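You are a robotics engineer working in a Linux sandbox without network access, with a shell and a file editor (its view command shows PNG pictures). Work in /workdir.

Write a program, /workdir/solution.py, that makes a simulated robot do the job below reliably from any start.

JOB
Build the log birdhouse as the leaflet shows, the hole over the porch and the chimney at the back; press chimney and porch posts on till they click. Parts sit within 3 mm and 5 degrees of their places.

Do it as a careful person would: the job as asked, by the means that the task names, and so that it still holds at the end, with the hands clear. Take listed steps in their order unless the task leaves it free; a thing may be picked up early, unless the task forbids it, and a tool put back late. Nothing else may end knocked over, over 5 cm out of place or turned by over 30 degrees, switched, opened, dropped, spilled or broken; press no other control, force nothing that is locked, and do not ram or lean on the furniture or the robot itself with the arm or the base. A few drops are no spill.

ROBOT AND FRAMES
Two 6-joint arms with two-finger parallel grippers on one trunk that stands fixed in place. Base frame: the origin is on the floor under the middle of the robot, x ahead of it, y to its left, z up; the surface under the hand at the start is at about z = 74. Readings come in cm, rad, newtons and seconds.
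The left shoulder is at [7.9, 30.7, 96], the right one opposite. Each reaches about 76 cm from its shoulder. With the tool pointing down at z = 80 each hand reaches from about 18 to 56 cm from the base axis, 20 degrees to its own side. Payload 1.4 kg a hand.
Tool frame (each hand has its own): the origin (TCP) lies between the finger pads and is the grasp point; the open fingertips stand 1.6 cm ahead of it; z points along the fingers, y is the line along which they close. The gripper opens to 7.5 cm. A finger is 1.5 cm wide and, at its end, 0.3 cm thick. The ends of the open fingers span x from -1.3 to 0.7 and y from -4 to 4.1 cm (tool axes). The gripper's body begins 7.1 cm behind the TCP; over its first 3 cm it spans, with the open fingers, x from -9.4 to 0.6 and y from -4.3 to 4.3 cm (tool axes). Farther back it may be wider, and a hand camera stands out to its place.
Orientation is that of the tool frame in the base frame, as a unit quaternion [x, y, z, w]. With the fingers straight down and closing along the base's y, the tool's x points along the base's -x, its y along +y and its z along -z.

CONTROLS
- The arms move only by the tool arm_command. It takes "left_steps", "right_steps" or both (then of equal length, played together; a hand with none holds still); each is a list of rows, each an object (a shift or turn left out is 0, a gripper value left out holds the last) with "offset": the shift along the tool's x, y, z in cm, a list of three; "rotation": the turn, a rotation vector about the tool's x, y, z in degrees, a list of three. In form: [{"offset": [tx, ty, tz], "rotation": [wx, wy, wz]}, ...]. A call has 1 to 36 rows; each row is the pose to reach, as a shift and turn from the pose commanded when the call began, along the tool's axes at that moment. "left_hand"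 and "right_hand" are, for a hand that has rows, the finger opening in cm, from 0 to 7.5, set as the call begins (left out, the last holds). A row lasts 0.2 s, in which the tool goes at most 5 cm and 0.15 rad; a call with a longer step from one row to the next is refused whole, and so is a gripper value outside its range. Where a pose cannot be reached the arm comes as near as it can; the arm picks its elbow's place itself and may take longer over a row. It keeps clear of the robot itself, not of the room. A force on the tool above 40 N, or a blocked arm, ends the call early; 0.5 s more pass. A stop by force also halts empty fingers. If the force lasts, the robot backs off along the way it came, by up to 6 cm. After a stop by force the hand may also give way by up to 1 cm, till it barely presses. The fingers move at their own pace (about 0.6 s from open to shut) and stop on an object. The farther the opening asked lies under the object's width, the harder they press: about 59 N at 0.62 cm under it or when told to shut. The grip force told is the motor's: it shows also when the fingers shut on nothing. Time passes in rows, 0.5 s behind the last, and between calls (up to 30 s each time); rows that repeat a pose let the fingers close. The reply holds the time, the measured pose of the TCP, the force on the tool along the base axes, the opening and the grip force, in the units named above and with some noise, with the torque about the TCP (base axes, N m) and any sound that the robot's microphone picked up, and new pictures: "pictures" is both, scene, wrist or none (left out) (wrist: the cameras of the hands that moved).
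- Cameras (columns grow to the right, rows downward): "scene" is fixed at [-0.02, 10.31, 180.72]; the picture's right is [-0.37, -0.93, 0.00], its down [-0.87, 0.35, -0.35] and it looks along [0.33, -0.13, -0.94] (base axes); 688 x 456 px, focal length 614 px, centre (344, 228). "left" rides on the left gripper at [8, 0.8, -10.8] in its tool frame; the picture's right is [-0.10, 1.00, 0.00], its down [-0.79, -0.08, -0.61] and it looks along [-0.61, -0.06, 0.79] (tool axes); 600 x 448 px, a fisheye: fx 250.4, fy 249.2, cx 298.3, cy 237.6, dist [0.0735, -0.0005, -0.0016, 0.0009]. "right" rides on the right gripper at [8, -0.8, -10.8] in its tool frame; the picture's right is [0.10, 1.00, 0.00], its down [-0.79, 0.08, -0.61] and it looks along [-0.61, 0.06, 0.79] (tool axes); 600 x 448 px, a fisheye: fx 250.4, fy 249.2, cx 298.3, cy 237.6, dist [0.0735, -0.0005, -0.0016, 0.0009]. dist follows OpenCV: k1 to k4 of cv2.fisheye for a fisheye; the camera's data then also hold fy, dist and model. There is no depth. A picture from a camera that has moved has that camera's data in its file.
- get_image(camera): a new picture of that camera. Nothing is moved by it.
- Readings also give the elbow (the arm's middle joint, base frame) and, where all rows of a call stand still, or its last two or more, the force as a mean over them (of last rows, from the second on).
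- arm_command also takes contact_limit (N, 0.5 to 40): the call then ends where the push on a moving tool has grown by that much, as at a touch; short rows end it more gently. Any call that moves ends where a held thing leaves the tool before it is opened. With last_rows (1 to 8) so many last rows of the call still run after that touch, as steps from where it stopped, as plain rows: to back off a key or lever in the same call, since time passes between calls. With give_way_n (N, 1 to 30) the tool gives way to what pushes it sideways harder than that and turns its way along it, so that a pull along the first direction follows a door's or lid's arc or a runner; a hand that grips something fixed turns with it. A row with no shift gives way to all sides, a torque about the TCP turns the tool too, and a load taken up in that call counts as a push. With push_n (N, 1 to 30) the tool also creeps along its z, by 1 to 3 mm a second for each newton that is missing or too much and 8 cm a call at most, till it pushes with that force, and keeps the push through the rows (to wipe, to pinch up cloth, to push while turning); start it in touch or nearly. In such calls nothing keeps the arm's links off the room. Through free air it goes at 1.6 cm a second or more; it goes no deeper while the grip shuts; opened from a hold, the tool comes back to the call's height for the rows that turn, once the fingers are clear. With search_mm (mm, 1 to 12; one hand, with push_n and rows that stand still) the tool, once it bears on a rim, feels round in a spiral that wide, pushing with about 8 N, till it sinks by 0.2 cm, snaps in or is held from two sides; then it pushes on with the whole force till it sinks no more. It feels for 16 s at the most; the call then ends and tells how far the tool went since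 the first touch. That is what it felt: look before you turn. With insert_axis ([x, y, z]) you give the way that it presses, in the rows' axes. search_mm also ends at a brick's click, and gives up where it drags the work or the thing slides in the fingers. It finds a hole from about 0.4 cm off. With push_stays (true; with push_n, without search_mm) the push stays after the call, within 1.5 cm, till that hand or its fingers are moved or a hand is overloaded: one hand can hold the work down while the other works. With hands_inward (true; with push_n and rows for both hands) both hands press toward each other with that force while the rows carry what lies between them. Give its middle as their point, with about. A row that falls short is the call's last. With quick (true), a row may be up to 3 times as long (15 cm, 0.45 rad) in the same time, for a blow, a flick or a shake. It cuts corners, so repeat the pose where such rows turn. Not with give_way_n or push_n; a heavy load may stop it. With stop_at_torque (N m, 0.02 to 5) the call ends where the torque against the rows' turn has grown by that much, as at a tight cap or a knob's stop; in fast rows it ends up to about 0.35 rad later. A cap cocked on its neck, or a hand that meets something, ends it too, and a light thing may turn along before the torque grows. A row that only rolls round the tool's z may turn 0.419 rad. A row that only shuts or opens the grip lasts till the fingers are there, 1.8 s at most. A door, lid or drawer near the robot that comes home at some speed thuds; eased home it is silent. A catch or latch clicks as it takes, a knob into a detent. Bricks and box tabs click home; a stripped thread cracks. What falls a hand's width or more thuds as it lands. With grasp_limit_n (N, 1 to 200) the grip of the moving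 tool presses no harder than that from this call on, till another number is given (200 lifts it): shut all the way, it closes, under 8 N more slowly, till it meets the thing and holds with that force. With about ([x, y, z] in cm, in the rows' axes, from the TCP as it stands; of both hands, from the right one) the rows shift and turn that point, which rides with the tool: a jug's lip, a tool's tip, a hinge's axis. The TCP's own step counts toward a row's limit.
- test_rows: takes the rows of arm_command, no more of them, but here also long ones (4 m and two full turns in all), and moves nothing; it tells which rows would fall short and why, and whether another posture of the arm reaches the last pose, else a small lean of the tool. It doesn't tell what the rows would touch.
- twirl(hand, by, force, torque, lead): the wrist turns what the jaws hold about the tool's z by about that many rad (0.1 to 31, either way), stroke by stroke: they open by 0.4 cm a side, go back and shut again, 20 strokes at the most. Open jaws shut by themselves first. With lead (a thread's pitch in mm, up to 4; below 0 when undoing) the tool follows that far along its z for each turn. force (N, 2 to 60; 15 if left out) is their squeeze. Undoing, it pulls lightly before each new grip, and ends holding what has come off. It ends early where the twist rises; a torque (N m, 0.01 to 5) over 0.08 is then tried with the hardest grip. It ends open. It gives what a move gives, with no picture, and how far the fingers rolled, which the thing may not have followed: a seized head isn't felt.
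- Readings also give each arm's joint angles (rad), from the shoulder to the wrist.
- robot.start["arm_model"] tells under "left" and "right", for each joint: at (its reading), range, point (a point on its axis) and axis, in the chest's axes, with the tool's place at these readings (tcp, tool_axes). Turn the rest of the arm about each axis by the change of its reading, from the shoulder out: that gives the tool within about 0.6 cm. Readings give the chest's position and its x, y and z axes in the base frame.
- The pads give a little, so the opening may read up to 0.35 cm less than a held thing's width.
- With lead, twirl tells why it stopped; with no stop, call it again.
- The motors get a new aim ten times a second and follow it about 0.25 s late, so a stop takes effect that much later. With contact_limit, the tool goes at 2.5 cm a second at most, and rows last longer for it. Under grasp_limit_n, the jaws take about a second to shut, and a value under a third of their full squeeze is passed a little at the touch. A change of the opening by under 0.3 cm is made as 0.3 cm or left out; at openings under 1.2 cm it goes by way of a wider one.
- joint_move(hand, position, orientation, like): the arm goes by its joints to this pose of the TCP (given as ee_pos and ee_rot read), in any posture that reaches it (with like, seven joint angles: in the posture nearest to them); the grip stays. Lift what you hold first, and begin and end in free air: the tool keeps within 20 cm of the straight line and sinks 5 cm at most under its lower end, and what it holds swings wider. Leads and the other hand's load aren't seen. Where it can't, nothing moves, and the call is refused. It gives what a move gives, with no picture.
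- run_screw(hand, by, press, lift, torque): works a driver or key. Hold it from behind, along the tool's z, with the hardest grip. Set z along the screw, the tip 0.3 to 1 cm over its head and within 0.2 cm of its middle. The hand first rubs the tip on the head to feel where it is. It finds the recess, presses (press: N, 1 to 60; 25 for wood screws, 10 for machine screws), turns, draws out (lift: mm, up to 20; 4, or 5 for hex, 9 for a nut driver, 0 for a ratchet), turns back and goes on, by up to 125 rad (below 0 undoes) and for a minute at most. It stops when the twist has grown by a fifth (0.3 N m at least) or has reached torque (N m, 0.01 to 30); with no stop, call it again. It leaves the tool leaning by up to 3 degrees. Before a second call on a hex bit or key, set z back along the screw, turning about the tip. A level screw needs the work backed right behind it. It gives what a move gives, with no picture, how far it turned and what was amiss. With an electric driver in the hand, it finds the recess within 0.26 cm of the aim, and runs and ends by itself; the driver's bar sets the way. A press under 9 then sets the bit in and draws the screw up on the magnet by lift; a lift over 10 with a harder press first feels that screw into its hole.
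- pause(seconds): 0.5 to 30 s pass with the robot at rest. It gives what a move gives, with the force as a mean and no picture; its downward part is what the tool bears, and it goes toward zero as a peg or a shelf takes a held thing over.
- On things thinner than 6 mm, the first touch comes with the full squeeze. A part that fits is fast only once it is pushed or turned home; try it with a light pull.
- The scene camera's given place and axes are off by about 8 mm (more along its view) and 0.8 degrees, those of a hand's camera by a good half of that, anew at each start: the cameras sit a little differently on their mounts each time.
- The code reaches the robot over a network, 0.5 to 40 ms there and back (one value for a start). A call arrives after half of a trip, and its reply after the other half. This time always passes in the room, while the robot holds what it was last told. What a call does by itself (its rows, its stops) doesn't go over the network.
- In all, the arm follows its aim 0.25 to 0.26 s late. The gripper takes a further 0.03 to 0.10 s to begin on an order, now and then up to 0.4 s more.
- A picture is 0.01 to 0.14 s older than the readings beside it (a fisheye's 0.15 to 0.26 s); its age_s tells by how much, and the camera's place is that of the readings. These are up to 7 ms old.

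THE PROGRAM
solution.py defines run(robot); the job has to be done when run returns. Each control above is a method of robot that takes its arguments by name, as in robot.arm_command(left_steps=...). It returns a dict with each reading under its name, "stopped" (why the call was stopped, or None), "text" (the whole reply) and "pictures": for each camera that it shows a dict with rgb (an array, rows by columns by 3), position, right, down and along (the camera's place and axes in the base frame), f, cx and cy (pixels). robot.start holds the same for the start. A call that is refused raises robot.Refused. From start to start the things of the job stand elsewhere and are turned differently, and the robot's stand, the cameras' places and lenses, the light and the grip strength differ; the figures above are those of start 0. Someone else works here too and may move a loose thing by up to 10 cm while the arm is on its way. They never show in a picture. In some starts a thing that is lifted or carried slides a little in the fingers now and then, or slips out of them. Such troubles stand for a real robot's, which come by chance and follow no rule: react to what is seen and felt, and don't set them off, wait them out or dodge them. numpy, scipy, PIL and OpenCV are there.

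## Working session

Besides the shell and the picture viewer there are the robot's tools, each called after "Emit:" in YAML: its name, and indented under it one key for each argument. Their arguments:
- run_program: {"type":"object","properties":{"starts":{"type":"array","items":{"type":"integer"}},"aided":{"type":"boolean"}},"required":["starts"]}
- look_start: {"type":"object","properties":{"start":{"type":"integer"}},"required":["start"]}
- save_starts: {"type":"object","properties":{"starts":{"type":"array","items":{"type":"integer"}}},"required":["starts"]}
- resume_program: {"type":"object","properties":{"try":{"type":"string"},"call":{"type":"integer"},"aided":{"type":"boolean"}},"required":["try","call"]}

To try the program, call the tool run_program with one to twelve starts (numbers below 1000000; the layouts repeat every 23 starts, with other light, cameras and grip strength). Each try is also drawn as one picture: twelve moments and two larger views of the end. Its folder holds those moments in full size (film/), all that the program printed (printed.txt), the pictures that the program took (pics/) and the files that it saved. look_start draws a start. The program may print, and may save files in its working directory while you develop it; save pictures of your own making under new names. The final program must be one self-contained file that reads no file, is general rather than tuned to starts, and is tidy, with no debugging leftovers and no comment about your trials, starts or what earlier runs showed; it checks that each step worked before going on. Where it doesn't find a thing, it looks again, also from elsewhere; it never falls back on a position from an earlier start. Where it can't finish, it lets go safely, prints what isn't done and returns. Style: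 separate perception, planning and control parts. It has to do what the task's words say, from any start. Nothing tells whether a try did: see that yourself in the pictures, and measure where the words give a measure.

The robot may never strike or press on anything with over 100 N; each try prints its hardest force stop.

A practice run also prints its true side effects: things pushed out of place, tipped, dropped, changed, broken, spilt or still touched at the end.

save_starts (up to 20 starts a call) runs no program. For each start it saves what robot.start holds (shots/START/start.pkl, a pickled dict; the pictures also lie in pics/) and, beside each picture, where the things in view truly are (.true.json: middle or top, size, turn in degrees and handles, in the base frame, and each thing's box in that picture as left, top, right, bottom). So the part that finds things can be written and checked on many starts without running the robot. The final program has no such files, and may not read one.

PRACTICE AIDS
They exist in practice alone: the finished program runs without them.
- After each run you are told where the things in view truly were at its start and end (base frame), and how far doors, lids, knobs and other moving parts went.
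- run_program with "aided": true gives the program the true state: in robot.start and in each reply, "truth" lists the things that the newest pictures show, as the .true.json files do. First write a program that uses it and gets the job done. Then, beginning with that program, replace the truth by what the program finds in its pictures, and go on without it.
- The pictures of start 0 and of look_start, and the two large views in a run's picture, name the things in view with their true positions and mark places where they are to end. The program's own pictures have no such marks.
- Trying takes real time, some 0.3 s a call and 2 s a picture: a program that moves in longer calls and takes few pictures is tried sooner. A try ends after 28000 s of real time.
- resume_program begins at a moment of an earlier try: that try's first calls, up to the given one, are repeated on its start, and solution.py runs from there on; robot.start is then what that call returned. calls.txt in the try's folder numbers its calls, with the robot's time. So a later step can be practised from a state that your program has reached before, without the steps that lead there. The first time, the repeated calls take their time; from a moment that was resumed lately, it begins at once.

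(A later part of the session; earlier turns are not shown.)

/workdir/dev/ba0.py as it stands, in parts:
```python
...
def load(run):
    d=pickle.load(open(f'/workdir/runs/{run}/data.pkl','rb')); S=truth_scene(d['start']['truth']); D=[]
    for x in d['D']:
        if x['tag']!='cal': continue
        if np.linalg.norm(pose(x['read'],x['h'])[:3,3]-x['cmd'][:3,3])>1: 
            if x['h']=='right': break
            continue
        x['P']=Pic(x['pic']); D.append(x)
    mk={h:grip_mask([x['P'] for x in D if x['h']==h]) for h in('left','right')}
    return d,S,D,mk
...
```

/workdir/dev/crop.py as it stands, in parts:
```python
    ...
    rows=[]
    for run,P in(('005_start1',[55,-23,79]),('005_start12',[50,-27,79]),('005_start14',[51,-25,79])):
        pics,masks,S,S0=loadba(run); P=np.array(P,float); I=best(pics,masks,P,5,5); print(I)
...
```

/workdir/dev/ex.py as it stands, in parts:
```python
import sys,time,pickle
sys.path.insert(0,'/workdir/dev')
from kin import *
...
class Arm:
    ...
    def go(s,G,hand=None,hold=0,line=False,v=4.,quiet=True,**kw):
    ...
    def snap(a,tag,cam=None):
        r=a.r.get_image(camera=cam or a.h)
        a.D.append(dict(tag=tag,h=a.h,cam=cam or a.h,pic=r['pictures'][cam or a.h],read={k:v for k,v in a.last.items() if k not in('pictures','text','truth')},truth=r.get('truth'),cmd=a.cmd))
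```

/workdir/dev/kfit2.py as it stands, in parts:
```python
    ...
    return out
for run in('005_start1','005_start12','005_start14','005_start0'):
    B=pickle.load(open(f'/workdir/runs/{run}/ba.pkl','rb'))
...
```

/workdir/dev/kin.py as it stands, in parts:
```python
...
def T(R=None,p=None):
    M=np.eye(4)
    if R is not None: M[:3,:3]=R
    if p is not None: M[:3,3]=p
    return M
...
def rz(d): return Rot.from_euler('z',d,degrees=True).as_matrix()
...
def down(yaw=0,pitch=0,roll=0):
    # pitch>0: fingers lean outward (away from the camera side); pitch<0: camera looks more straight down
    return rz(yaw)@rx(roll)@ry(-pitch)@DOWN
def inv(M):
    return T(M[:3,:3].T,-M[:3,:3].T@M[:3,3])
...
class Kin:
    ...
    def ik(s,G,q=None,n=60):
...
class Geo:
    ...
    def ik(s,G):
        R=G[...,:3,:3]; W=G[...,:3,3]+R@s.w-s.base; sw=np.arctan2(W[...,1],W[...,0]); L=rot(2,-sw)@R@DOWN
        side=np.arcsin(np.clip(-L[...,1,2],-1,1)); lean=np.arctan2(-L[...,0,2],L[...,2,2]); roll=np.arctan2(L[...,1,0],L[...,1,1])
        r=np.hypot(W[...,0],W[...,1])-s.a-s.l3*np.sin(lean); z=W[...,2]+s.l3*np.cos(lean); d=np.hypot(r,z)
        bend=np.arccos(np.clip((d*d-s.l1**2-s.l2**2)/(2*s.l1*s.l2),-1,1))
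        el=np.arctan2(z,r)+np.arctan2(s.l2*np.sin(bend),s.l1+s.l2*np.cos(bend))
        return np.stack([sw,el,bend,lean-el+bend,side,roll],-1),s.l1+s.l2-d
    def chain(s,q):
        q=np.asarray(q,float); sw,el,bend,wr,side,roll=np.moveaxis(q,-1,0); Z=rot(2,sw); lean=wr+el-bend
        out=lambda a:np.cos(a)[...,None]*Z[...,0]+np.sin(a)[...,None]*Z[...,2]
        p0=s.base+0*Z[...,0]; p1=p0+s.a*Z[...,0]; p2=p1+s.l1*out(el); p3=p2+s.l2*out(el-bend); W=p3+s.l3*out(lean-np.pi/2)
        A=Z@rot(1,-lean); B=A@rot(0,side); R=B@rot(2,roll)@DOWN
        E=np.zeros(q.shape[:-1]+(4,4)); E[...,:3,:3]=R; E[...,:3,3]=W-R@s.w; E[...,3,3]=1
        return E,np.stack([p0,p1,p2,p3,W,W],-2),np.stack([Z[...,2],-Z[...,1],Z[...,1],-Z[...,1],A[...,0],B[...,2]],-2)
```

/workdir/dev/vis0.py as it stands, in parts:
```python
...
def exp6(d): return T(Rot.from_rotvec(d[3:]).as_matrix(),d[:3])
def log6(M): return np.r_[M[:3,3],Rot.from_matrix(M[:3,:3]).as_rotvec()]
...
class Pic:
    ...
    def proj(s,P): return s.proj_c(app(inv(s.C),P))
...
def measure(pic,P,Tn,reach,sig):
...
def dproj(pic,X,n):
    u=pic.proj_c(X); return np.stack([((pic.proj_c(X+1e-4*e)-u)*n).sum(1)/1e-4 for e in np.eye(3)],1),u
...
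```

View /tmp/m1.png

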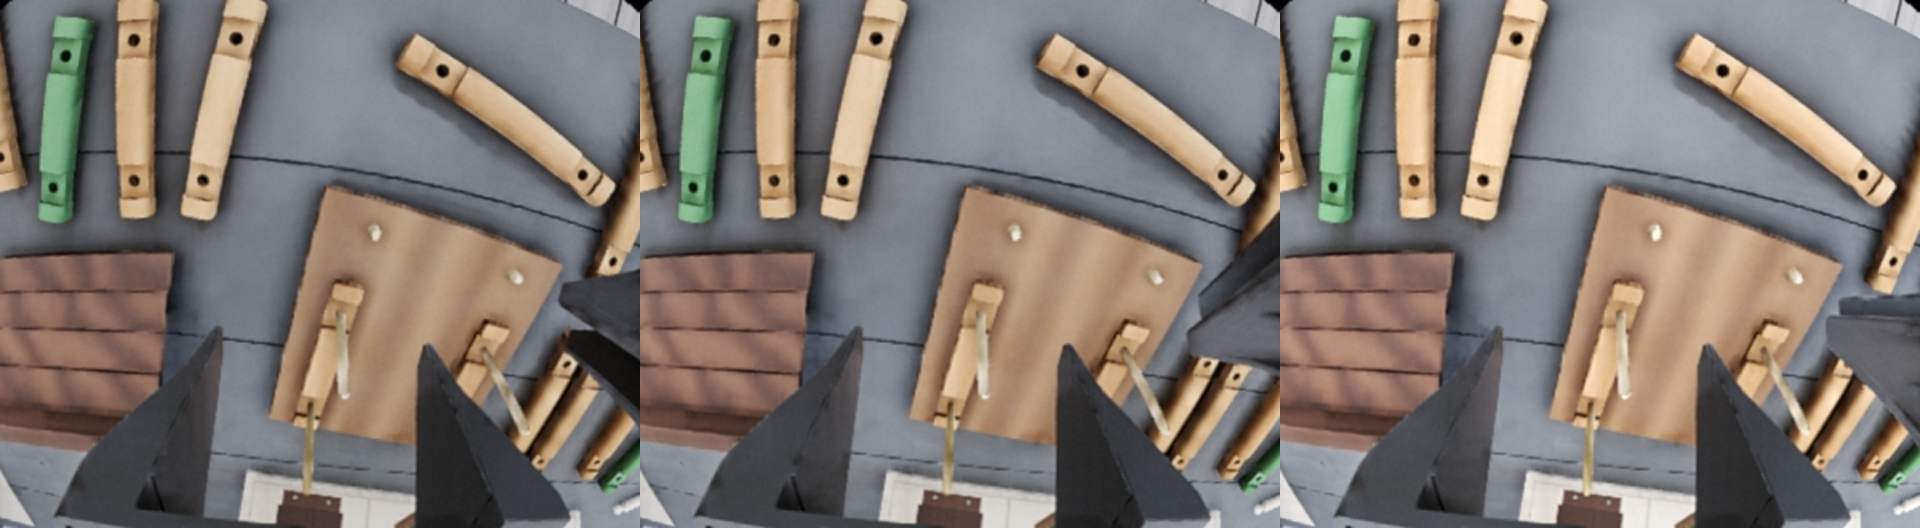

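```bash
mkdir -p /workdir/src; cd /workdir/src
cat > 10_geometry.py <<'E'
"""Builds the log birdhouse with two arms and their wrist cameras.

Lengths are in cm, angles in rad, poses are 4x4 matrices in the base frame.
The parts, in order: geometry, the kit's and the robot's models, perception,
planning, control, and the job itself.
"""
import itertools

import cv2
import numpy as np
from scipy.spatial import ConvexHull
from scipy.spatial.transform import Rotation

DEG = np.pi / 180
X, Y, Z = 0, 1, 2


class Trouble(Exception):
    """A step did not work out; the message tells what was seen or felt."""


# =============================================================================
# Geometry
# =============================================================================

def turn(axis, angle):
    """Rotation matrices about a coordinate axis."""
    angle = np.asarray(angle, float)
    i, j = (axis + 1) % 3, (axis + 2) % 3
    R = np.zeros(angle.shape + (3, 3))
    R[..., axis, axis] = 1
    R[..., i, i] = R[..., j, j] = np.cos(angle)
    R[..., j, i] = np.sin(angle)
    R[..., i, j] = -np.sin(angle)
    return R


def pose(R=np.eye(3), p=(0, 0, 0)):
    R, p = np.asarray(R, float), np.asarray(p, float)
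    M = np.zeros(np.broadcast_shapes(R.shape[:-2], p.shape[:-1]) + (4, 4))
    M[..., :3, :3], M[..., :3, 3], M[..., 3, 3] = R, p, 1
    return M


def shift(x=0.0, y=0.0, z=0.0):
    return pose(p=(x, y, z))


def spin(axis, angle):
    return pose(turn(axis, angle))


def inverse(M):
    R = np.swapaxes(M[..., :3, :3], -1, -2)
    return pose(R, -(R @ M[..., :3, 3:])[..., 0])


def apply(M, points):
    """Points moved by a pose, or by each pose of a stack."""
    points = np.asarray(points, float)
    moved = points @ np.swapaxes(M[..., :3, :3], -1, -2)
    return moved + (M[..., :3, 3] if points.ndim == 1 else M[..., None, :3, 3])


def from_twist(d):
    return pose(Rotation.from_rotvec(d[..., 3:]).as_matrix(), d[..., :3])


def to_twist(M):
    return np.concatenate([M[..., :3, 3], Rotation.from_matrix(M[..., :3, :3]).as_rotvec()], -1)


def adjoint(M):
    """Carries a small twist from the frame M into M's parent frame."""
    R = M[:3, :3]
    return np.block([[R, np.cross(M[:3, 3], R.T).T], [np.zeros((3, 3)), R]])


def gap(A, B):
    """Distance and angle between two poses."""
    d = to_twist(inverse(A) @ B)
    return norm(d[..., :3]), norm(d[..., 3:])


def between(A, B, shares):
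    """Poses on the straight way from A to B."""
    return A @ from_twist(np.outer(shares, to_twist(inverse(A) @ B)))


def norm(v):
    return np.linalg.norm(v, axis=-1)


def unit(v):
    return v / (norm(v)[..., None] + 1e-12)


def prism(profile, axis, low, high):
    return np.vstack([np.insert(np.array(profile, float), axis, v, axis=1) for v in (low, high)])


def block(x0, x1, y0, y1, z0, z1):
    return prism([(x0, y0), (x1, y0), (x1, y1), (x0, y1)], Z, z0, z1)


def turned(profile, centre=(0, 0), sides=12):
    """Corners of a round piece; the profile lists (radius, height)."""
    angles = (np.arange(sides) + 0.5) * 2 * np.pi / sides
    ring = np.c_[np.cos(angles), np.sin(angles)] / np.cos(np.pi / sides)
    return np.vstack([np.insert(r * ring + centre, Z, z, axis=1) for r, z in profile])


class Shape:
    """A solid made of convex pieces, with points sampled along its edges.

    Rims are the round edges of holes, as (centre, normal, radius).
    """

    def __init__(self, pieces, rims=(), step=0.3):
        self.pieces = [np.array(p, float) for p in pieces]
        faces = [self._faces(p) for p in self.pieces]
        most = max(map(len, faces))
        self.faces = np.array([np.vstack([f] + [f[:1]] * (most - len(f))) for f in faces])
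        self.boxes = np.array([(p.min(0), p.max(0)) for p in self.pieces])
        self.low, self.high = self.boxes[:, 0].min(0), self.boxes[:, 1].max(0)
        self.middle = (self.low + self.high) / 2
        self.corners = np.vstack(self.pieces)
        self.radius = norm(self.corners - self.middle).max()
        rows = [row for k, f in enumerate(faces) for row in self._edge_samples(k, f, step)]
        rows += [row for rim in rims for row in self._rim_samples(*rim)]
        self.points, self.tangents, self.left, self.right = np.swapaxes(np.array(rows), 0, 1)
        bend = (self.left * self.right).sum(1)
        self.rim = bend > 0.9999
        self.sharp = self.rim | (bend < np.cos(55 * DEG))

    @staticmethod
    def _faces(corners):
        faces = []
        for face in ConvexHull(corners).equations:
            if all(np.abs(face - other).max() > 1e-3 for other in faces):
                faces.append(face)
        return np.array(faces)

    def _edge_samples(self, k, faces, step):
        corners, others = self.pieces[k], np.delete(self.faces, k, axis=0)
        touching = np.abs(corners @ faces[:, :3].T + faces[:, 3]) < 1e-3
        for i, j in itertools.combinations(range(len(faces)), 2):
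            ends = corners[touching[:, i] & touching[:, j]]
            if len(ends) < 2:
                continue
            a, b = faces[i, :3], faces[j, :3]
            along = unit(np.cross(a, b))
            first, last = ends[np.argmin(ends @ along)], ends[np.argmax(ends @ along)]
            count = int(norm(last - first) / step + 0.5)
            points = first + np.outer(np.arange(count) + 0.5, last - first) / max(count, 1)
            for u, v in ((a, b), (b, a)):
                beyond = points + 0.02 * unit(v - u * (u @ v)) - 0.004 * u
                outside = (others[..., :3] @ beyond.T + others[..., 3:]).max(1) > 0
                points = points[outside.all(0)]
            for point in points:
                yield point, along, a, b

    @staticmethod
    def _rim_samples(centre, normal, radius):
        normal = np.array(normal, float)
        a = unit(np.cross(normal, (0.3, 0.5, 0.7)))
        for angle in np.linspace(0, 2 * np.pi, max(12, int(20 * radius)), endpoint=False):
            out = a * np.cos(angle) + np.cross(normal, a) * np.sin(angle)
            yield centre + radius * out, np.cross(normal, out), normal, normal

    def distance(self, points, limit):
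        """Lower bound of the distance to points given in the shape's frame, up to limit."""
        result = np.full(len(points), float(limit))
        close = np.flatnonzero(((points > self.low - limit) & (points < self.high + limit)).all(1))
        for faces, (low, high) in zip(self.faces, self.boxes) if len(close) else ():
            near = close[((points[close] > low - limit) & (points[close] < high + limit)).all(1)]
            to_faces = (points[near] @ faces[:, :3].T + faces[:, 3]).max(1)
            to_box = norm(points[near] - np.clip(points[near], low, high))
            result[near] = np.minimum(result[near], np.where(to_box > 0, np.maximum(to_faces, to_box), to_faces))
        return result

    def hides(self, eye, points, grow, short):
        """Which points the shape hides from the eye, all in the shape's frame."""
        length = norm(points - eye)
        rays = unit(points - eye) + 1e-9
        a, b = (self.low - grow - eye) / rays, (self.high + grow - eye) / rays
        enter, leave = np.minimum(a, b).max(1), np.maximum(a, b).min(1)
        near = np.flatnonzero((enter < leave) & (enter < length) & (leave > 0))
        hidden = np.zeros(len(points), bool)
        if len(near):
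            slope = self.faces[..., :3] @ rays[near].T
            reach = (grow - self.faces[..., :3] @ eye - self.faces[..., 3])[..., None] / slope
            enter = np.where(slope < 0, reach, 0).max(1)
            leave = np.where(slope > 0, reach, np.inf).min(1)
            hidden[near] = (enter < np.minimum(leave, length[near] - short)).any(0)
        return hidden


E
cat > ../dev/lib.py <<'E'
import glob,os,pickle,sys,time
for _f in sorted(glob.glob('/workdir/src/[0-9]*.py')): exec(compile(open(_f).read(),_f,'exec'),globals())
np.set_printoptions(precision=2,suppress=True,linewidth=170)
E
cat > /tmp/a.py <<'E'
import sys; sys.path.insert(0,'/workdir/dev')
from ba0 import *
# edges as explicit polylines
P=dict(x0=.3,x1=.3,x3=.3,t0=.26,z1=-1.15,t1=.78,z2=-4.9,t2=2.58,z3=-6.1,xt=-.4,xb=-6.,zi=1.6,xm=-2.2)
keys=list(P)
def edges(P,w):
    E=[]
    for s in(1,-1):
        f=lambda x,u,z:np.array([x,s*(w/2+u),z])
        xs=lambda z:P['x0']+(P['x3']-P['x0'])*(1.6-z)/7.7
        o=[f(xs(1.6),P['t0'],1.6),f(xs(P['z1']),P['t1'],P['z1']),f(xs(P['z2']),P['t2'],P['z2']),f(xs(P['z3']),P['t2'],P['z3'])]
        E+=[(o[0],o[1],8,'o1'),(o[1],o[2],12,'o2'),(o[2],o[3],3,'o3')]
        a=f(P['xt'],0,1.6); m=f(P['xm'],0,-.6); b=f(P['xb'],0,-5)
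        if w>2.5: E+=[(a,m,6,'i1'),(m,m+(b-m)*.6,8,'i2')]
        if w>1: E+=[(f(xs(1.6),0,1.6),f(xs(-4),0,-4),10,'i0')]
        E+=[(f(xs(P['zi']),0,P['zi']),f(xs(P['zi']),P['t0'],P['zi']),2,'tip')]
    return E
def samp(P,w):
    E=edges(P,w); return np.vstack([a+np.outer((np.arange(n)+.7)/(n+.4),b-a) for a,b,n,_ in E]),np.vstack([np.tile((b-a)/np.linalg.norm(b-a),(n,1)) for a,b,n,_ in E]),np.array(sum([[t]*n for a,b,n,t in E],[]))
cams=[]
for run in('005_start0','005_start1','005_start12','005_start14'):
    d=pickle.load(open(f'/workdir/runs/{run}/data.pkl','rb'))
    for h in('left','right'):
        cams.append([(Pic(x['pic']),x['read'][h+'_width'],pose(x['read'],h)) for x in d['D'] if x['tag']=='fing' and x['h']==h])
for k in range(23):
    st=pickle.load(open(f'/workdir/shots/{k}/start.pkl','rb'))
    for h in('left','right'): cams.append([(Pic(st['pictures'][h]),7.5,pose(st,h))])
C0=[inv(c[0][2])@c[0][0].C0 for c in cams]; C=[c.copy() for c in C0]
print('given mount spread',np.std([c[:3,3] for c in C0[::2]],0),np.mean([c[:3,3] for c in C0[::2]],0))
for rd,(reach,sig,scale) in enumerate([(14,10,8),(10,6,5),(6,4,3),(4,3,2),(3,2,1),(2,1.5,.8),(2,1.5,.6),(2,1.5,.6),(2,1.5,.6)]):
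    K=len(keys); HK=np.eye(K)*3; bK=np.zeros(K); keep=[]; RR=[];TT=[]
    for j,c in enumerate(cams):
        H=np.zeros((6+K,6+K)); b=np.zeros(6+K); W=np.diag([1/.3**2]*3+[1/.006**2]*3); H[:6,:6]=W; b[:6]=-W@log6(inv(C0[j])@C[j])
        for p,w,_ in c:
            p.C=C[j]; Q,Tn,tg=samp(P,w); uv,n,g=measure(p,Q,Tn,reach,sig); Xc=app(inv(p.C),Q); D,u=dproj(p,Xc,n); r=((uv-u)*n).sum(1)
            wt=np.minimum(g/25,1)**2/(1+(r/scale)**2)**2*2
            if rd<3: wt=wt*(tg!='i0')
            Do=D@p.C[:3,:3].T; Jp=np.stack([((samp({**P,k:P[k]+.01},w)[0]-Q)/.01*Do).sum(1) for k in keys],1)
            J=np.c_[-D,-np.cross(Xc,D),Jp]; H+=J.T*wt@J; b+=J.T@(wt*r); RR.append(r[g>8]);TT.append(tg[g>8])
        Xs=np.linalg.solve(H[:6,:6],np.c_[H[:6,6:],b[:6]]); HK+=H[6:,6:]-H[6:,:6]@Xs[:,:K]; bK+=b[6:]-H[6:,:6]@Xs[:,K]; keep.append(Xs)
    dk=np.linalg.solve(HK,bK) if rd>1 else np.zeros(K)
    for j,Xs in enumerate(keep): C[j]=C[j]@exp6(Xs[:,K]-Xs[:,:K]@dk)
    for k,v in zip(keys,dk): P[k]=round(float(P[k]+v),3)
    RR=np.concatenate(RR);TT=np.concatenate(TT)
print(P,{t:(round(np.median(np.abs(RR[TT==t])),2),(TT==t).sum()) for t in np.unique(TT)})
E=np.array([log6(inv(a)@b) for a,b in zip(C0,C)]); E[:,3:]*=57.3; print(E[:8],E.mean(0),E.std(0))
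ims=[]
for j,i in((0,0),(3,2),(4,3),(21,0)):
    p,w,_=cams[j][i]; p.C=C[j]; im=cv2.resize(p.rgb[190:350,130:480,::-1],None,fx=2.5,fy=2.5,interpolation=cv2.INTER_CUBIC)
    for u in p.proj(samp(P,w)[0]): cv2.circle(im,tuple(int(round(x*16)) for x in (u+.5-[130,190])*2.5-.5),16,(0,0,255),-1,cv2.LINE_AA,4)
    ims.append(im)
cv2.imwrite('/tmp/m1.png',np.vstack([np.hstack(ims[:2]),np.hstack(ims[2:])]))
E
python3 /tmp/a.py
```

```text
given mount spread [0.07 0.06 0.05] [  7.97   0.76 -10.85]
{'x0': 0.533, 'x1': 0.3, 'x3': 0.795, 't0': 0.267, 'z1': -1.333, 't1': 0.724, 'z2': -5.531, 't2': 2.319, 'z3': -6.072, 'xt': -0.413, 'xb': -4.923, 'zi': 1.489, 'xm': -2.175} {np.str_('i0'): (np.float64(0.75), np.int64(561)), np.str_('i1'): (np.float64(0.15), np.int64(797)), np.str_('i2'): (np.float64(0.31), np.int64(1084)), np.str_('o1'): (np.float64(0.16), np.int64(1339)), np.str_('o2'): (np.float64(0.18), np.int64(2006)), np.str_('o3'): (np.float64(0.53), np.int64(414)), np.str_('tip'): (np.float64(0.15), np.int64(328))}
[[ 0.33 -0.06  0.27  0.15  0.26  0.05]
 [-0.2   0.38  0.24  0.31  0.32  0.46]
 [ 0.25  0.07 -0.19  0.5  -0.15 -0.5 ]
 [-0.06 -0.   -0.29 -0.12 -0.08 -0.16]
 [ 0.03  0.15  0.38 -0.21 -0.29  0.12]
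 [ 0.07  0.08 -0.7  -0.01  0.23 -0.31]
 [ 0.08  0.17  0.82 -0.62  0.39  0.17]
 [ 0.13 -0.16 -0.02 -0.22 -0.04  0.11]] [-0.    0.02 -0.03 -0.01  0.01 -0.01] [0.19 0.2  0.51 0.24 0.15 0.22]
```

View /tmp/m1.png

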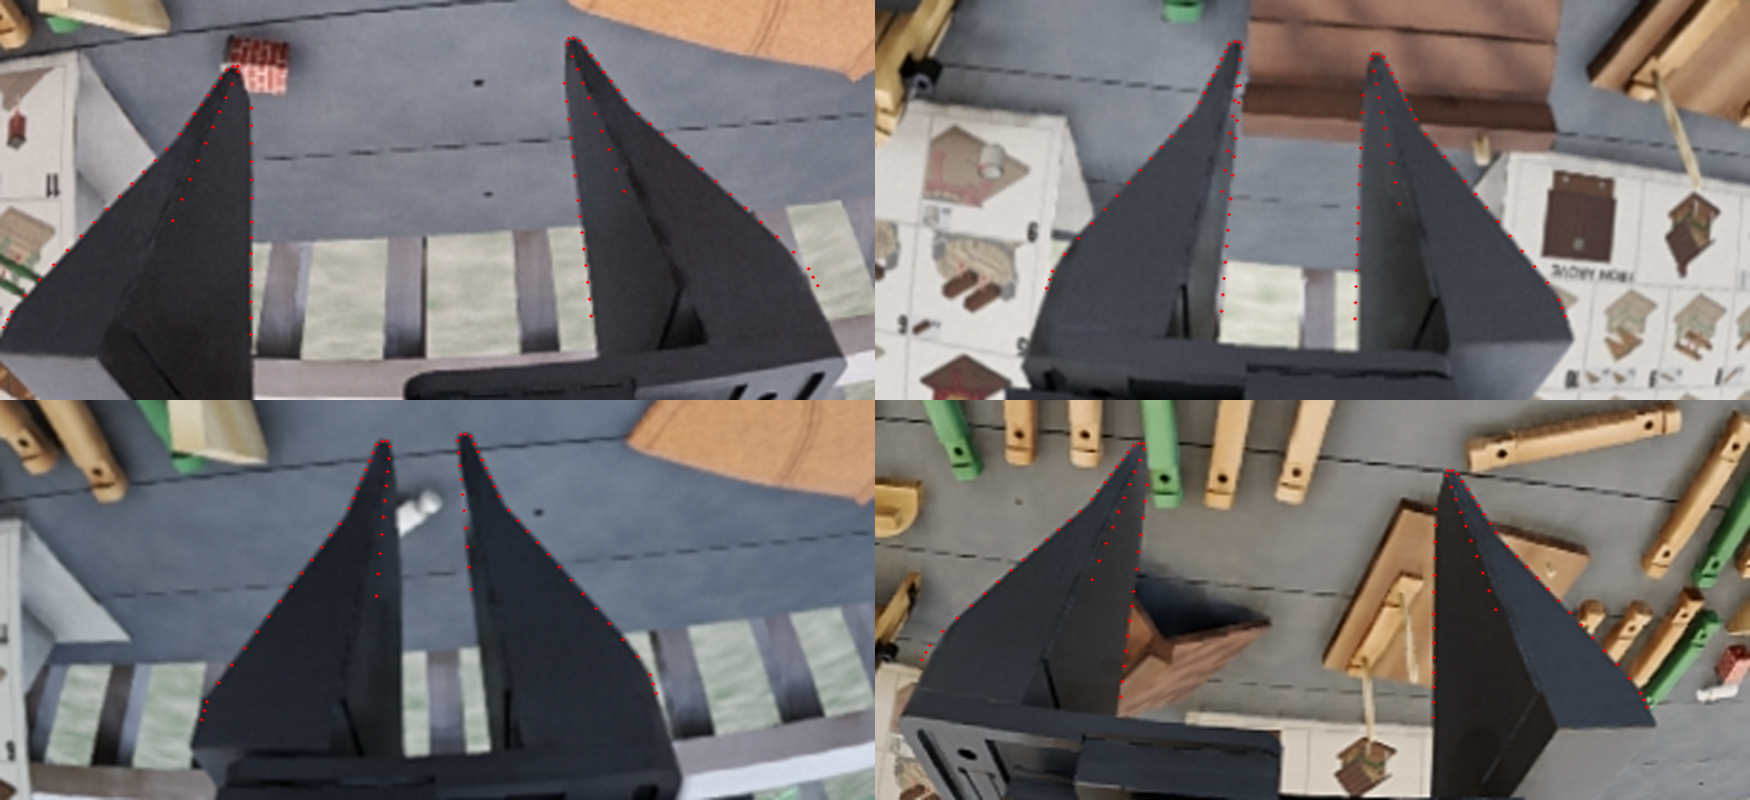

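```bash
cd /workdir/dev; python3 - <<'E'
s=open('/tmp/a.py').read()
s=s.replace("x1=.3,","um=0.,ub=.2,ut=0.,").replace("x0=.3","x0=.5").replace("x3=.3","x3=.5").replace("z2=-4.9,t2=2.58,z3=-6.1","t2=2.3")
s=s.replace("P['z2']","-5.").replace("P['z3']","-6.1").replace(",(o[2],o[3],3,'o3')","")
s=s.replace("a=f(P['xt'],0,1.6); m=f(P['xm'],0,-.6); b=f(P['xb'],0,-5)","a=f(P['xt'],P['ut'],1.6); m=f(P['xm'],P['um'],-.6); b=f(P['xb'],P['ub'],-5)")
s=s.replace("        if w>1: E+=[(f(xs(1.6),0,1.6),f(xs(-4),0,-4),10,'i0')]\n","").replace("if w>2.5:","if w>1:")
open('/workdir/dev/fingerfit.py','w').write(s)
E
python3 fingerfit.py
```

```text
given mount spread [0.07 0.06 0.05] [  7.97   0.76 -10.85]
{'x0': 0.567, 'um': 0.035, 'ub': 0.347, 'ut': -0.003, 'x3': 0.618, 't0': 0.238, 'z1': -1.311, 't1': 0.755, 't2': 2.273, 'xt': -0.373, 'xb': -6.385, 'zi': 1.412, 'xm': -2.316} {np.str_('i1'): (np.float64(0.16), np.int64(891)), np.str_('i2'): (np.float64(0.13), np.int64(1211)), np.str_('o1'): (np.float64(0.13), np.int64(1340)), np.str_('o2'): (np.float64(0.1), np.int64(2001)), np.str_('tip'): (np.float64(0.15), np.int64(329))}
[[ 0.32 -0.09  0.26 -0.02  0.33 -0.1 ]
 [-0.21  0.37  0.21  0.19  0.32  0.58]
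 [ 0.23  0.04 -0.22  0.32 -0.08 -0.65]
 [-0.01 -0.01 -0.33 -0.21 -0.3  -0.05]
 [ 0.03  0.12  0.37 -0.37 -0.31  0.1 ]
 [ 0.12  0.07 -0.73 -0.11  0.04 -0.24]
 [ 0.08  0.16  0.8  -0.71  0.42  0.09]
 [ 0.18 -0.18 -0.06 -0.37 -0.23  0.2 ]] [-0.    0.03 -0.04 -0.02 -0.   -0.02] [0.19 0.21 0.51 0.23 0.15 0.24]
```

View /tmp/m1.png

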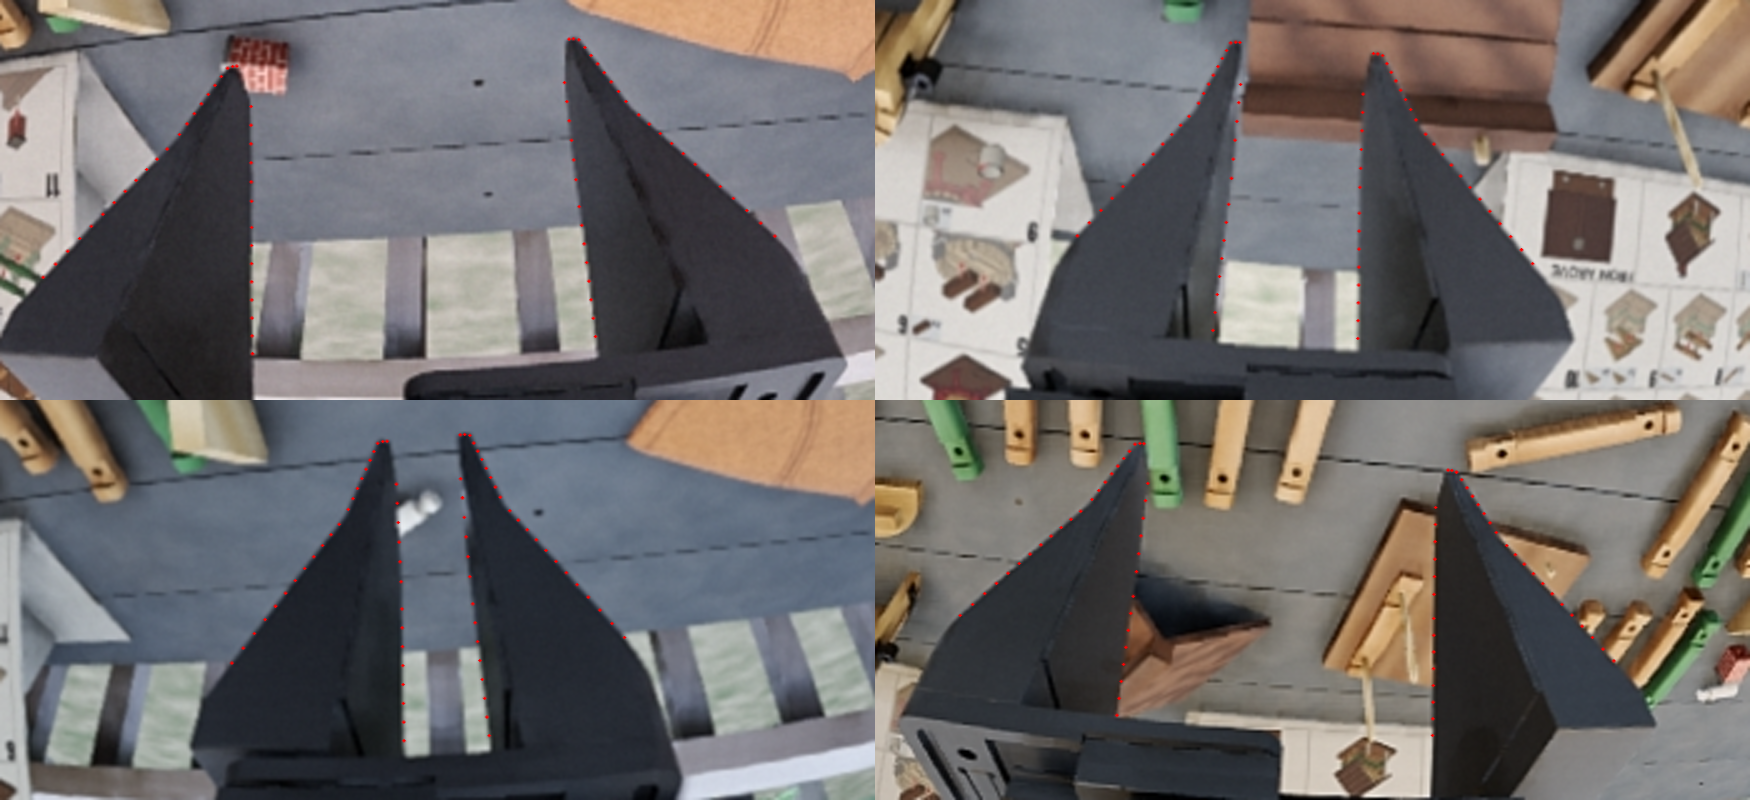

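```bash
cd /workdir/dev; cat > /tmp/a.py <<'E'
import sys; sys.path.insert(0,'/workdir/dev')
from ba0 import *
np.set_printoptions(precision=4,suppress=True,linewidth=170)
for run in('005_start1','005_start12'):
  d=pickle.load(open(f'/workdir/runs/{run}/data.pkl','rb'))
  x=d['D'][8]; print({k:v for k,v in x['pic'].items() if k!='rgb'}); print(x['read']); m=d['start']['arm_model']['left']; print(m['at'],m['tcp'],m['point'][1])
  for h in('left','right'):
    K=Geo(d['start'],h); D=[x for x in d['D'] if x['h']==h and np.linalg.norm(pose(x['read'],h)[:3,3]-x['cmd'][:3,3])<1]
    Q=np.array([K.ik(pose(x['read'],h))[0] for x in D]); J=np.array([x['read'][h+'_joint angles'] for x in D])[:,[0,1,3,4,5,6]]; C=np.array([K.ik(x['cmd'])[0] for x in D])
    sg=np.sign([np.corrcoef(Q[:,i],J[:,i])[0,1] for i in range(6)]); off=(Q-sg*J).mean(0); print(h,sg,off,'sd',(Q-sg*J-off).std(0))
    Q2=sg*J+off; E=K.chain(Q2)[0]; print(' pos from joints sd',np.std([e[:3,3]-x['read'][h+'_ee_pos'] for e,x in zip(E,D)],0))
    M=np.array([log6(inv(e)@Pic(x['pic']).C0) for e,x in zip(E,D)]); print(' mount sd',M.std(0))
    e=C-Q2; dirn=np.sign(np.diff(C,axis=0,prepend=C[:1])); mv=np.abs(np.diff(C,axis=0,prepend=C[:1]))>.03
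    for i in range(6):
        a=e[mv[:,i]&(dirn[:,i]>0),i]; b=e[mv[:,i]&(dirn[:,i]<0),i]; print('  j',i,'up %.4f %.4f  dn %.4f %.4f'%(a.mean(),a.std(),b.mean(),b.std()),end='')
        tau=[]
        for x,q in zip(D,Q2):
            Ee,P,A=K.chain(q); tau.append(np.cross(A[i],Ee[:3,3]-P[i])@x['read'][h+'_ft_force']/100+A[i]@x['read'][h+'_ft_torque'])
        print('  tau/e',np.polyfit(e[:,i],tau,1),np.corrcoef(e[:,i],tau)[0,1].round(2))
E
python3 /tmp/a.py | cut -c1-700
```

```text
{'position': array([ 38.31,  35.99, 101.04]), 'right': array([ 0.9894, -0.0972,  0.1077]), 'down': array([-0.1429, -0.525 ,  0.839 ]), 'along': array([-0.025 , -0.8455, -0.5333]), 'f': 250.4, 'cx': 298.3, 'cy': 237.6, 'fy': 249.2, 'dist': array([ 0.0735, -0.0005, -0.0016,  0.0009]), 'model': 'fisheye', 'age_s': 0.163}
{'stopped': None, 't': 24.4, 'left_ee_pos': [38.07, 24.73, 93.59], 'left_ee_rot': [0.702, 0.689, -0.099, 0.15], 'left_ft_force': [1.1, 0.2, 0.9], 'left_mean force': [1.15, -0.08, 0.14], 'left_ft_torque': [0.01, 0.01, 0.0], 'left_width': 7.5, 'left_grasp_force': 0.0, 'left_joint angles': [0.117, 0.126, 0.0, 1.852, 1.051, 1.227, -1.454], 'left_elbow': [11.3, 29.39, 122.21], 'right_ee_pos': [31.96, -41.98, 97.94], 'right_ee_rot': [0.001, 1.0, -0.002, 0.0], 'right_ft_force': [-1.0, 0.2, 0.4], 'right_mean force': [-0.37, -0.06, 0.03], 'right_ft_torque': [-0.02, -0.04, 0.0], 'right_width': 7.5, 'right_grasp_force': 0.1, 'right_joint angles': [-0.374, 0.204, 0.0, 1.6, 1.333, 1.574, -0.374], 'right_
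[-0.51173, 0.08029, 0.0, 1.65981, 1.39644, 1.5769, -0.50981] [27.19, 44.48, 4.07] [7.75, 30.98, 0.0]
left [-1. -1.  1. -1.  1.  1.] [ 0.0005  1.5719 -0.2387  1.3309 -1.5709 -0.0001] sd [0.0007 0.001  0.0017 0.0012 0.0011 0.001 ]
 pos from joints sd [0.0271 0.0201 0.0229]
 mount sd [0.0409 0.0632 0.0245 0.0009 0.0011 0.0005]
  j 0 up 0.0026 0.0053  dn -0.0009 0.0024  tau/e [2.906  0.0097] 0.06
  j 1 up 0.0003 0.0057  dn -0.0011 0.0045  tau/e [15.1896 -0.0229] 0.38
  j 2 up 0.0013 0.0060  dn -0.0008 0.0099  tau/e [-7.0678  0.0427] -0.15
  j 3 up 0.0006 0.0078  dn -0.0014 0.0089  tau/e [ 2.314  -0.0369] 0.07
  j 4 up 0.0027 0.0020  dn -0.0033 0.0027  tau/e [-5.0182  0.0052] -0.18
  j 5 up 0.0030 0.0029  dn -0.0047 0.0049  tau/e [-0.7583 -0.0059] -0.1
right [ 1. -1.  1. -1. -1. -1.] [ 0.0006  1.5708 -0.2405  1.3299  1.5707 -0.0008] sd [0.0009 0.001  0.0016 0.0013 0.0008 0.0011]
 pos from joints sd [0.0286 0.0232 0.0274]
 mount sd [ 0.6807  0.248  12.1287  0.0954  0.0936  0.4863]
  j 0 up 0.0005 0.0044  dn -0.0006 0.0019  tau/e [-14.8278   0.0281] -0.37
  j 1 up 0.0011 0.0041  dn -0.0007 0.0050  tau/e [15.8152 -0.0606] 0.38
  j 2 up 0.0043 0.0056  dn 0.0019 0.0075  tau/e [-10.4303   0.124 ] -0.2
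  j 3 up 0.0009 0.0037  dn 0.0001 0.0038  tau/e [ 4.3411 -0.0568] 0.07
  j 4 up 0.0030 0.0029  dn -0.0032 0.0018  tau/e [4.9455 0.0018] 0.27
  j 5 up 0.0037 0.0036  dn -0.0039 0.0033  tau/e [-1.7716 -0.0037] -0.21
{'position': array([ 39.28,  19.08, 106.81]), 'right': array([ 0.3481, -0.9363,  0.0462]), 'down': array([-0.8527, -0.2957,  0.4306]), 'along': array([-0.3895, -0.1893, -0.9013]), 'f': 250.4, 'cx': 298.3, 'cy': 237.6, 'fy': 249.2, 'dist': array([ 0.0735, -0.0005, -0.0016,  0.0009]), 'model': 'fisheye', 'age_s': 0.246}
{'stopped': None, 't': 26.4, 'left_ee_pos': [34.29, 16.69, 94.5], 'left_ee_rot': [0.968, 0.225, 0.109, 0.009], 'left_ft_force': [-0.1, -0.1, -0.7], 'left_ft_torque': [0.0, -0.01, 0.01], 'left_width': 7.45, 'left_grasp_force': 0.1, 'left_joint angles': [0.646, -0.063, 0.0, 2.082, 0.967, 1.726, -2.049], 'left_elbow': [6.3, 29.81, 122.28], 'left hand out of reach, approached as far as the arm can': 'row 1 (row 1: joint 6 at its end (1 is at the shoulder); short by 1.4 cm and 0.122 rad)', 'right_ee_pos': [31.75, -41.73, 98.02], 'right_ee_rot': [0.001, 1.0, -0.002, 0.0], 'right_ft_force': [0.1, 0.0, -0.3], 'right_ft_torque': [-0.05, -0.03, 0.01], 'right_width': 7.5, 'right_grasp_force': 0.1, 'rig
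[-0.47333, 0.08447, 0.0, 1.65248, 1.40429, 1.57848, -0.47211] [27.71, 43.51, 4.16] [7.78, 30.91, 0.0]
left [-1. -1.  1. -1.  1.  1.] [-0.0001  1.5709 -0.2404  1.3305 -1.5711  0.0001] sd [0.001  0.0007 0.0018 0.0012 0.0014 0.001 ]
 pos from joints sd [0.0257 0.0311 0.0239]
 mount sd [0.0419 0.0366 0.026  0.0013 0.0009 0.0004]
  j 0 up nan nan  dn 0.0007 0.0024  tau/e [ 3.2534 -0.0139] 0.07
  j 1 up 0.0032 0.0000  dn 0.0021 0.0000  tau/e [-3.6555  0.0466] -0.06
  j 2 up 0.0129 0.0000  dn 0.0010 0.0000  tau/e [13.909  -0.1747] 0.22
  j 3 up nan nan  dn 0.0086 0.0000  tau/e [-40.5937   0.4034] -0.62
  j 4 up 0.0017 0.0000  dn -0.0030 0.0000  tau/e [-16.5361  -0.019 ] -0.48
  j 5 up -0.0029 0.0000  dn -0.0012 0.0000  tau/e [-1.7586 -0.0013] -0.24
right [ 1. -1.  1. -1. -1. -1.] [-0.0001  1.5706 -0.2396  1.331   1.5709  0.0003] sd [0.0009 0.0012 0.0019 0.0015 0.0009 0.0012]
 pos from joints sd [0.0223 0.0298 0.0215]
 mount sd [25.7554 15.378   1.1224  0.257   0.2592  0.1694]
  j 0 up -0.0012 0.0033  dn -0.0019 0.0042  tau/e [2.5309 0.0544] 0.05
  j 1 up 0.0015 0.0028  dn -0.0011 0.0082  tau/e [14.7549 -0.0017] 0.31
  j 2 up -0.0001 0.0048  dn -0.0002 0.0110  tau/e [-15.3862   0.0472] -0.29
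  j 3 up -0.0021 0.0044  dn 0.0002 0.0047  tau/e [19.2147 -0.0352] 0.31
  j 4 up 0.0046 0.0030  dn -0.0010 0.0034  tau/e [4.4437 0.0134] 0.2
  j 5 up 0.0033 0.0039  dn -0.0019 0.0033  tau/e [-1.9549 -0.006 ] -0.22/tmp/a.py:15: RuntimeWarning: Mean of empty slice.
  a=e[mv[:,i]&(dirn[:,i]>0),i]; b=e[mv[:,i]&(dirn[:,i]<0),i]; print('  j',i,'up %.4f %.4f  dn %.4f %.4f'%(a.mean(),a.std(),b.mean(),b.std()),end='')
numpy/_core/_methods.py:144: RuntimeWarning: invalid value encountered in scalar divide
  ret = ret.dtype.type(ret / rcount)
numpy/_core/_methods.py:222: RuntimeWarning: Degrees of freedom <= 0 for slice
  ret = _var(a, axis=axis, dtype=dtype, out=out, ddof=ddof,
numpy/_core/_methods.py:180: RuntimeWarning: invalid value encountered in divide
  arrmean = um.true_divide(arrmean, div, out=arrmean,
numpy/_core/_methods.py:214: RuntimeWarning: invalid value encountered in scalar divide
  ret = ret.dtype.type(ret / rcount)
```

```bash
cd /workdir; cat > solution.py <<'E'
import sys,os
sys.path.insert(0,'/workdir/dev')
from ex import *
def run(robot):
    L=Arm(robot,'left'); K=L.K; rng=np.random.default_rng(0); log=[]
    G0=T(down(-45,20),[39,2,92]); L.go(G0,hand=2.0,hold=2)
    def play(Q,tag):
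        path=K.chain(np.array(Q))[0]; Ci=inv(L.cmd)
        rows=[{'offset':(Ci@P)[:3,3].tolist(),'rotation':np.degrees(Rot.from_matrix((Ci@P)[:3,:3]).as_rotvec()).tolist()} for P in path]
        r=robot.arm_command(left_steps=rows); L.cmd=path[-1]
        log.append(dict(tag=tag,Q=np.array(Q),P=pose(r,'left'),J=r['left_joint angles'],F=r['left_ft_force'],M=r['left_ft_torque'],t=r['t']))
    q=lambda G:K.ik(G)[0]
    line=lambda A,d,n:[q(T(A[:3,:3],A[:3,3]+np.array(d)*(k+1)/n)) for k in range(n)]
    for k in range(6):
        play(line(L.cmd,[0,0,2],2),'up'); play(line(L.cmd,[0,0,-2],6),'dn6')
    for k in range(4):
        play(line(L.cmd,[0,0,2],2),'up'); play(line(L.cmd,[0,0,-2],14),'dn14')
    for amp,n in((.012,12),(.008,12),(.012,20)):
      for k in range(6):
        G=T(rz(rng.normal()*2)@G0[:3,:3],G0[:3,3]+rng.normal(size=3)*.6); a=q(G)
        play([a]*2,'move'); play([a+amp*(1-(i+1)/n)*np.sin(np.pi/2*i+.8)*1.4*np.array([1,1,-1,1,1,1]) for i in range(n)],f'dith{amp}_{n}')
        for j in range(3): play(line(L.cmd,[0,0,-.4],2),f'then{j}')
    for j in range(6):
        a=q(L.cmd)
        for s in list(range(1,9))+list(range(7,-5,-1)): play([a+np.eye(6)[j]*.002*s],f'j{j}')
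    pickle.dump(dict(start=robot.start,log=log),open('data.pkl','wb'))
E
```

```text
(no output)
```

Emit:
run_program:
  starts: [2,7]
  aided: true

```text
start 2: the program ran to its end; ended at 258 s after 231 calls; force stops 0; side effects: none; picture: runs/009_start2/film.png
truly, at the start (base frame, cm): birdhouse floor middle [46.9, -12.0, 79.4], turned -89.0 degrees; long plain log middle [30.0, -0.3, 75.0], turned -91.0 degrees; long plain log middle [55.4, 0.8, 75.0], turned -6.0 degrees; short plain log middle [37.2, -24.9, 75.0], turned -177.0 degrees; short plain log middle [31.0, -29.2, 75.0], turned 2.0 degrees; long plain log middle [23.4, -0.6, 75.0], turned -91.0 degrees; long plain log middle [51.6, 6.0, 75.0], turned -1.0 degrees; short green log middle [33.5, -34.9, 75.0], turned 11.0 degrees; short green log middle [32.9, -53.3, 75.0], turned 14.0 degrees; long green log middle [31.8, 10.4, 75.0], turned 0.0 degrees; long green log middle [58.7, 17.2, 75.0], turned 8.0 degrees; short plain log middle [35.3, -41.4, 75.0], turned -12.0 degrees; short plain log middle [34.5, -47.7, 75.0], turned -1.0 degrees; long plain log middle [32.6, 14.6, 75.0], turned 2.0 degrees; long plain log middle [57.0, 11.1, 75.0], turned -11.0 degrees; gable with a hole middle [38.4, 20.4, 77.7], turned 5.0 degrees
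truly, at the end (base frame, cm): birdhouse floor middle [46.9, -12.0, 79.4], turned -89.0 degrees; long plain log middle [30.0, -0.3, 75.0], turned -91.0 degrees; long plain log middle [55.4, 0.8, 75.0], turned -6.0 degrees; short plain log middle [37.2, -24.9, 75.0], turned -177.0 degrees; short plain log middle [31.0, -29.2, 75.0], turned 2.0 degrees; long plain log middle [23.4, -0.6, 75.0], turned -91.0 degrees; long plain log middle [51.6, 6.0, 75.0], turned -1.0 degrees; short green log middle [33.5, -34.9, 75.0], turned 11.0 degrees; short green log middle [32.9, -53.3, 75.0], turned 14.0 degrees; long green log middle [31.8, 10.4, 75.0], turned 0.0 degrees; long green log middle [58.7, 17.2, 75.0], turned 8.0 degrees; short plain log middle [35.3, -41.4, 75.0], turned -12.0 degrees; short plain log middle [34.5, -47.7, 75.0], turned -1.0 degrees; long plain log middle [32.6, 14.6, 75.0], turned 2.0 degrees; long plain log middle [57.0, 11.1, 75.0], turned -11.0 degrees; gable with a hole middle [38.4, 20.4, 77.7], turned 5.0 degrees

start 7: the program ran to its end; ended at 254 s after 231 calls; force stops 0; side effects: none; picture: runs/009_start7/film.png
truly, at the start (base frame, cm): birdhouse floor middle [53.5, -5.8, 79.4], turned -95.0 degrees; long plain log middle [33.7, 0.6, 75.0], turned -89.0 degrees; long plain log middle [54.7, 8.4, 75.0], turned -12.0 degrees; short plain log middle [32.2, -12.1, 75.0], turned 1.0 degrees; short plain log middle [30.4, -19.5, 75.0], turned 10.0 degrees; long plain log middle [24.5, 9.0, 75.0], turned 85.0 degrees; long plain log middle [54.9, 15.2, 75.0], turned -3.0 degrees; short green log middle [34.3, -24.9, 75.0], turned -2.0 degrees; short green log middle [34.4, -42.3, 75.0], turned 21.0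 degrees; long green log middle [32.7, 20.6, 75.0], turned 8.0 degrees; long green log middle [55.9, 25.7, 75.0], turned -8.0 degrees; short plain log middle [31.6, -30.9, 75.0], turned -6.0 degrees; short plain log middle [31.3, -36.0, 75.0], turned 2.0 degrees; long plain log middle [34.5, 25.5, 75.0], turned 0.0 degrees; long plain log middle [55.7, 20.0, 75.0], turned 6.0 degrees; gable with a hole middle [34.3, 30.9, 77.7], turned -15.0 degrees
truly, at the end (base frame, cm): birdhouse floor middle [53.5, -5.8, 79.4], turned -95.0 degrees; long plain log middle [33.7, 0.6, 75.0], turned -89.0 degrees; long plain log middle [54.7, 8.4, 75.0], turned -12.0 degrees; short plain log middle [32.2, -12.1, 75.0], turned 1.0 degrees; short plain log middle [30.4, -19.5, 75.0], turned 10.0 degrees; long plain log middle [24.5, 9.0, 75.0], turned 85.0 degrees; long plain log middle [54.9, 15.2, 75.0], turned -3.0 degrees; short green log middle [34.3, -24.9, 75.0], turned -2.0 degrees; short green log middle [34.4, -42.3, 75.0], turned 21.0 degrees; long green log middle [32.7, 20.6, 75.0], turned 8.0 degrees; long green log middle [55.9, 25.7, 75.0], turned -8.0 degrees; short plain log middle [31.6, -30.9, 75.0], turned -6.0 degrees; short plain log middle [31.3, -36.0, 75.0], turned 2.0 degrees; long plain log middle [34.5, 25.5, 75.0], turned 0.0 degrees; long plain log middle [55.7, 20.0, 75.0], turned 6.0 degrees; gable with a hole middle [34.3, 30.9, 77.7], turned -15.0 degrees
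```

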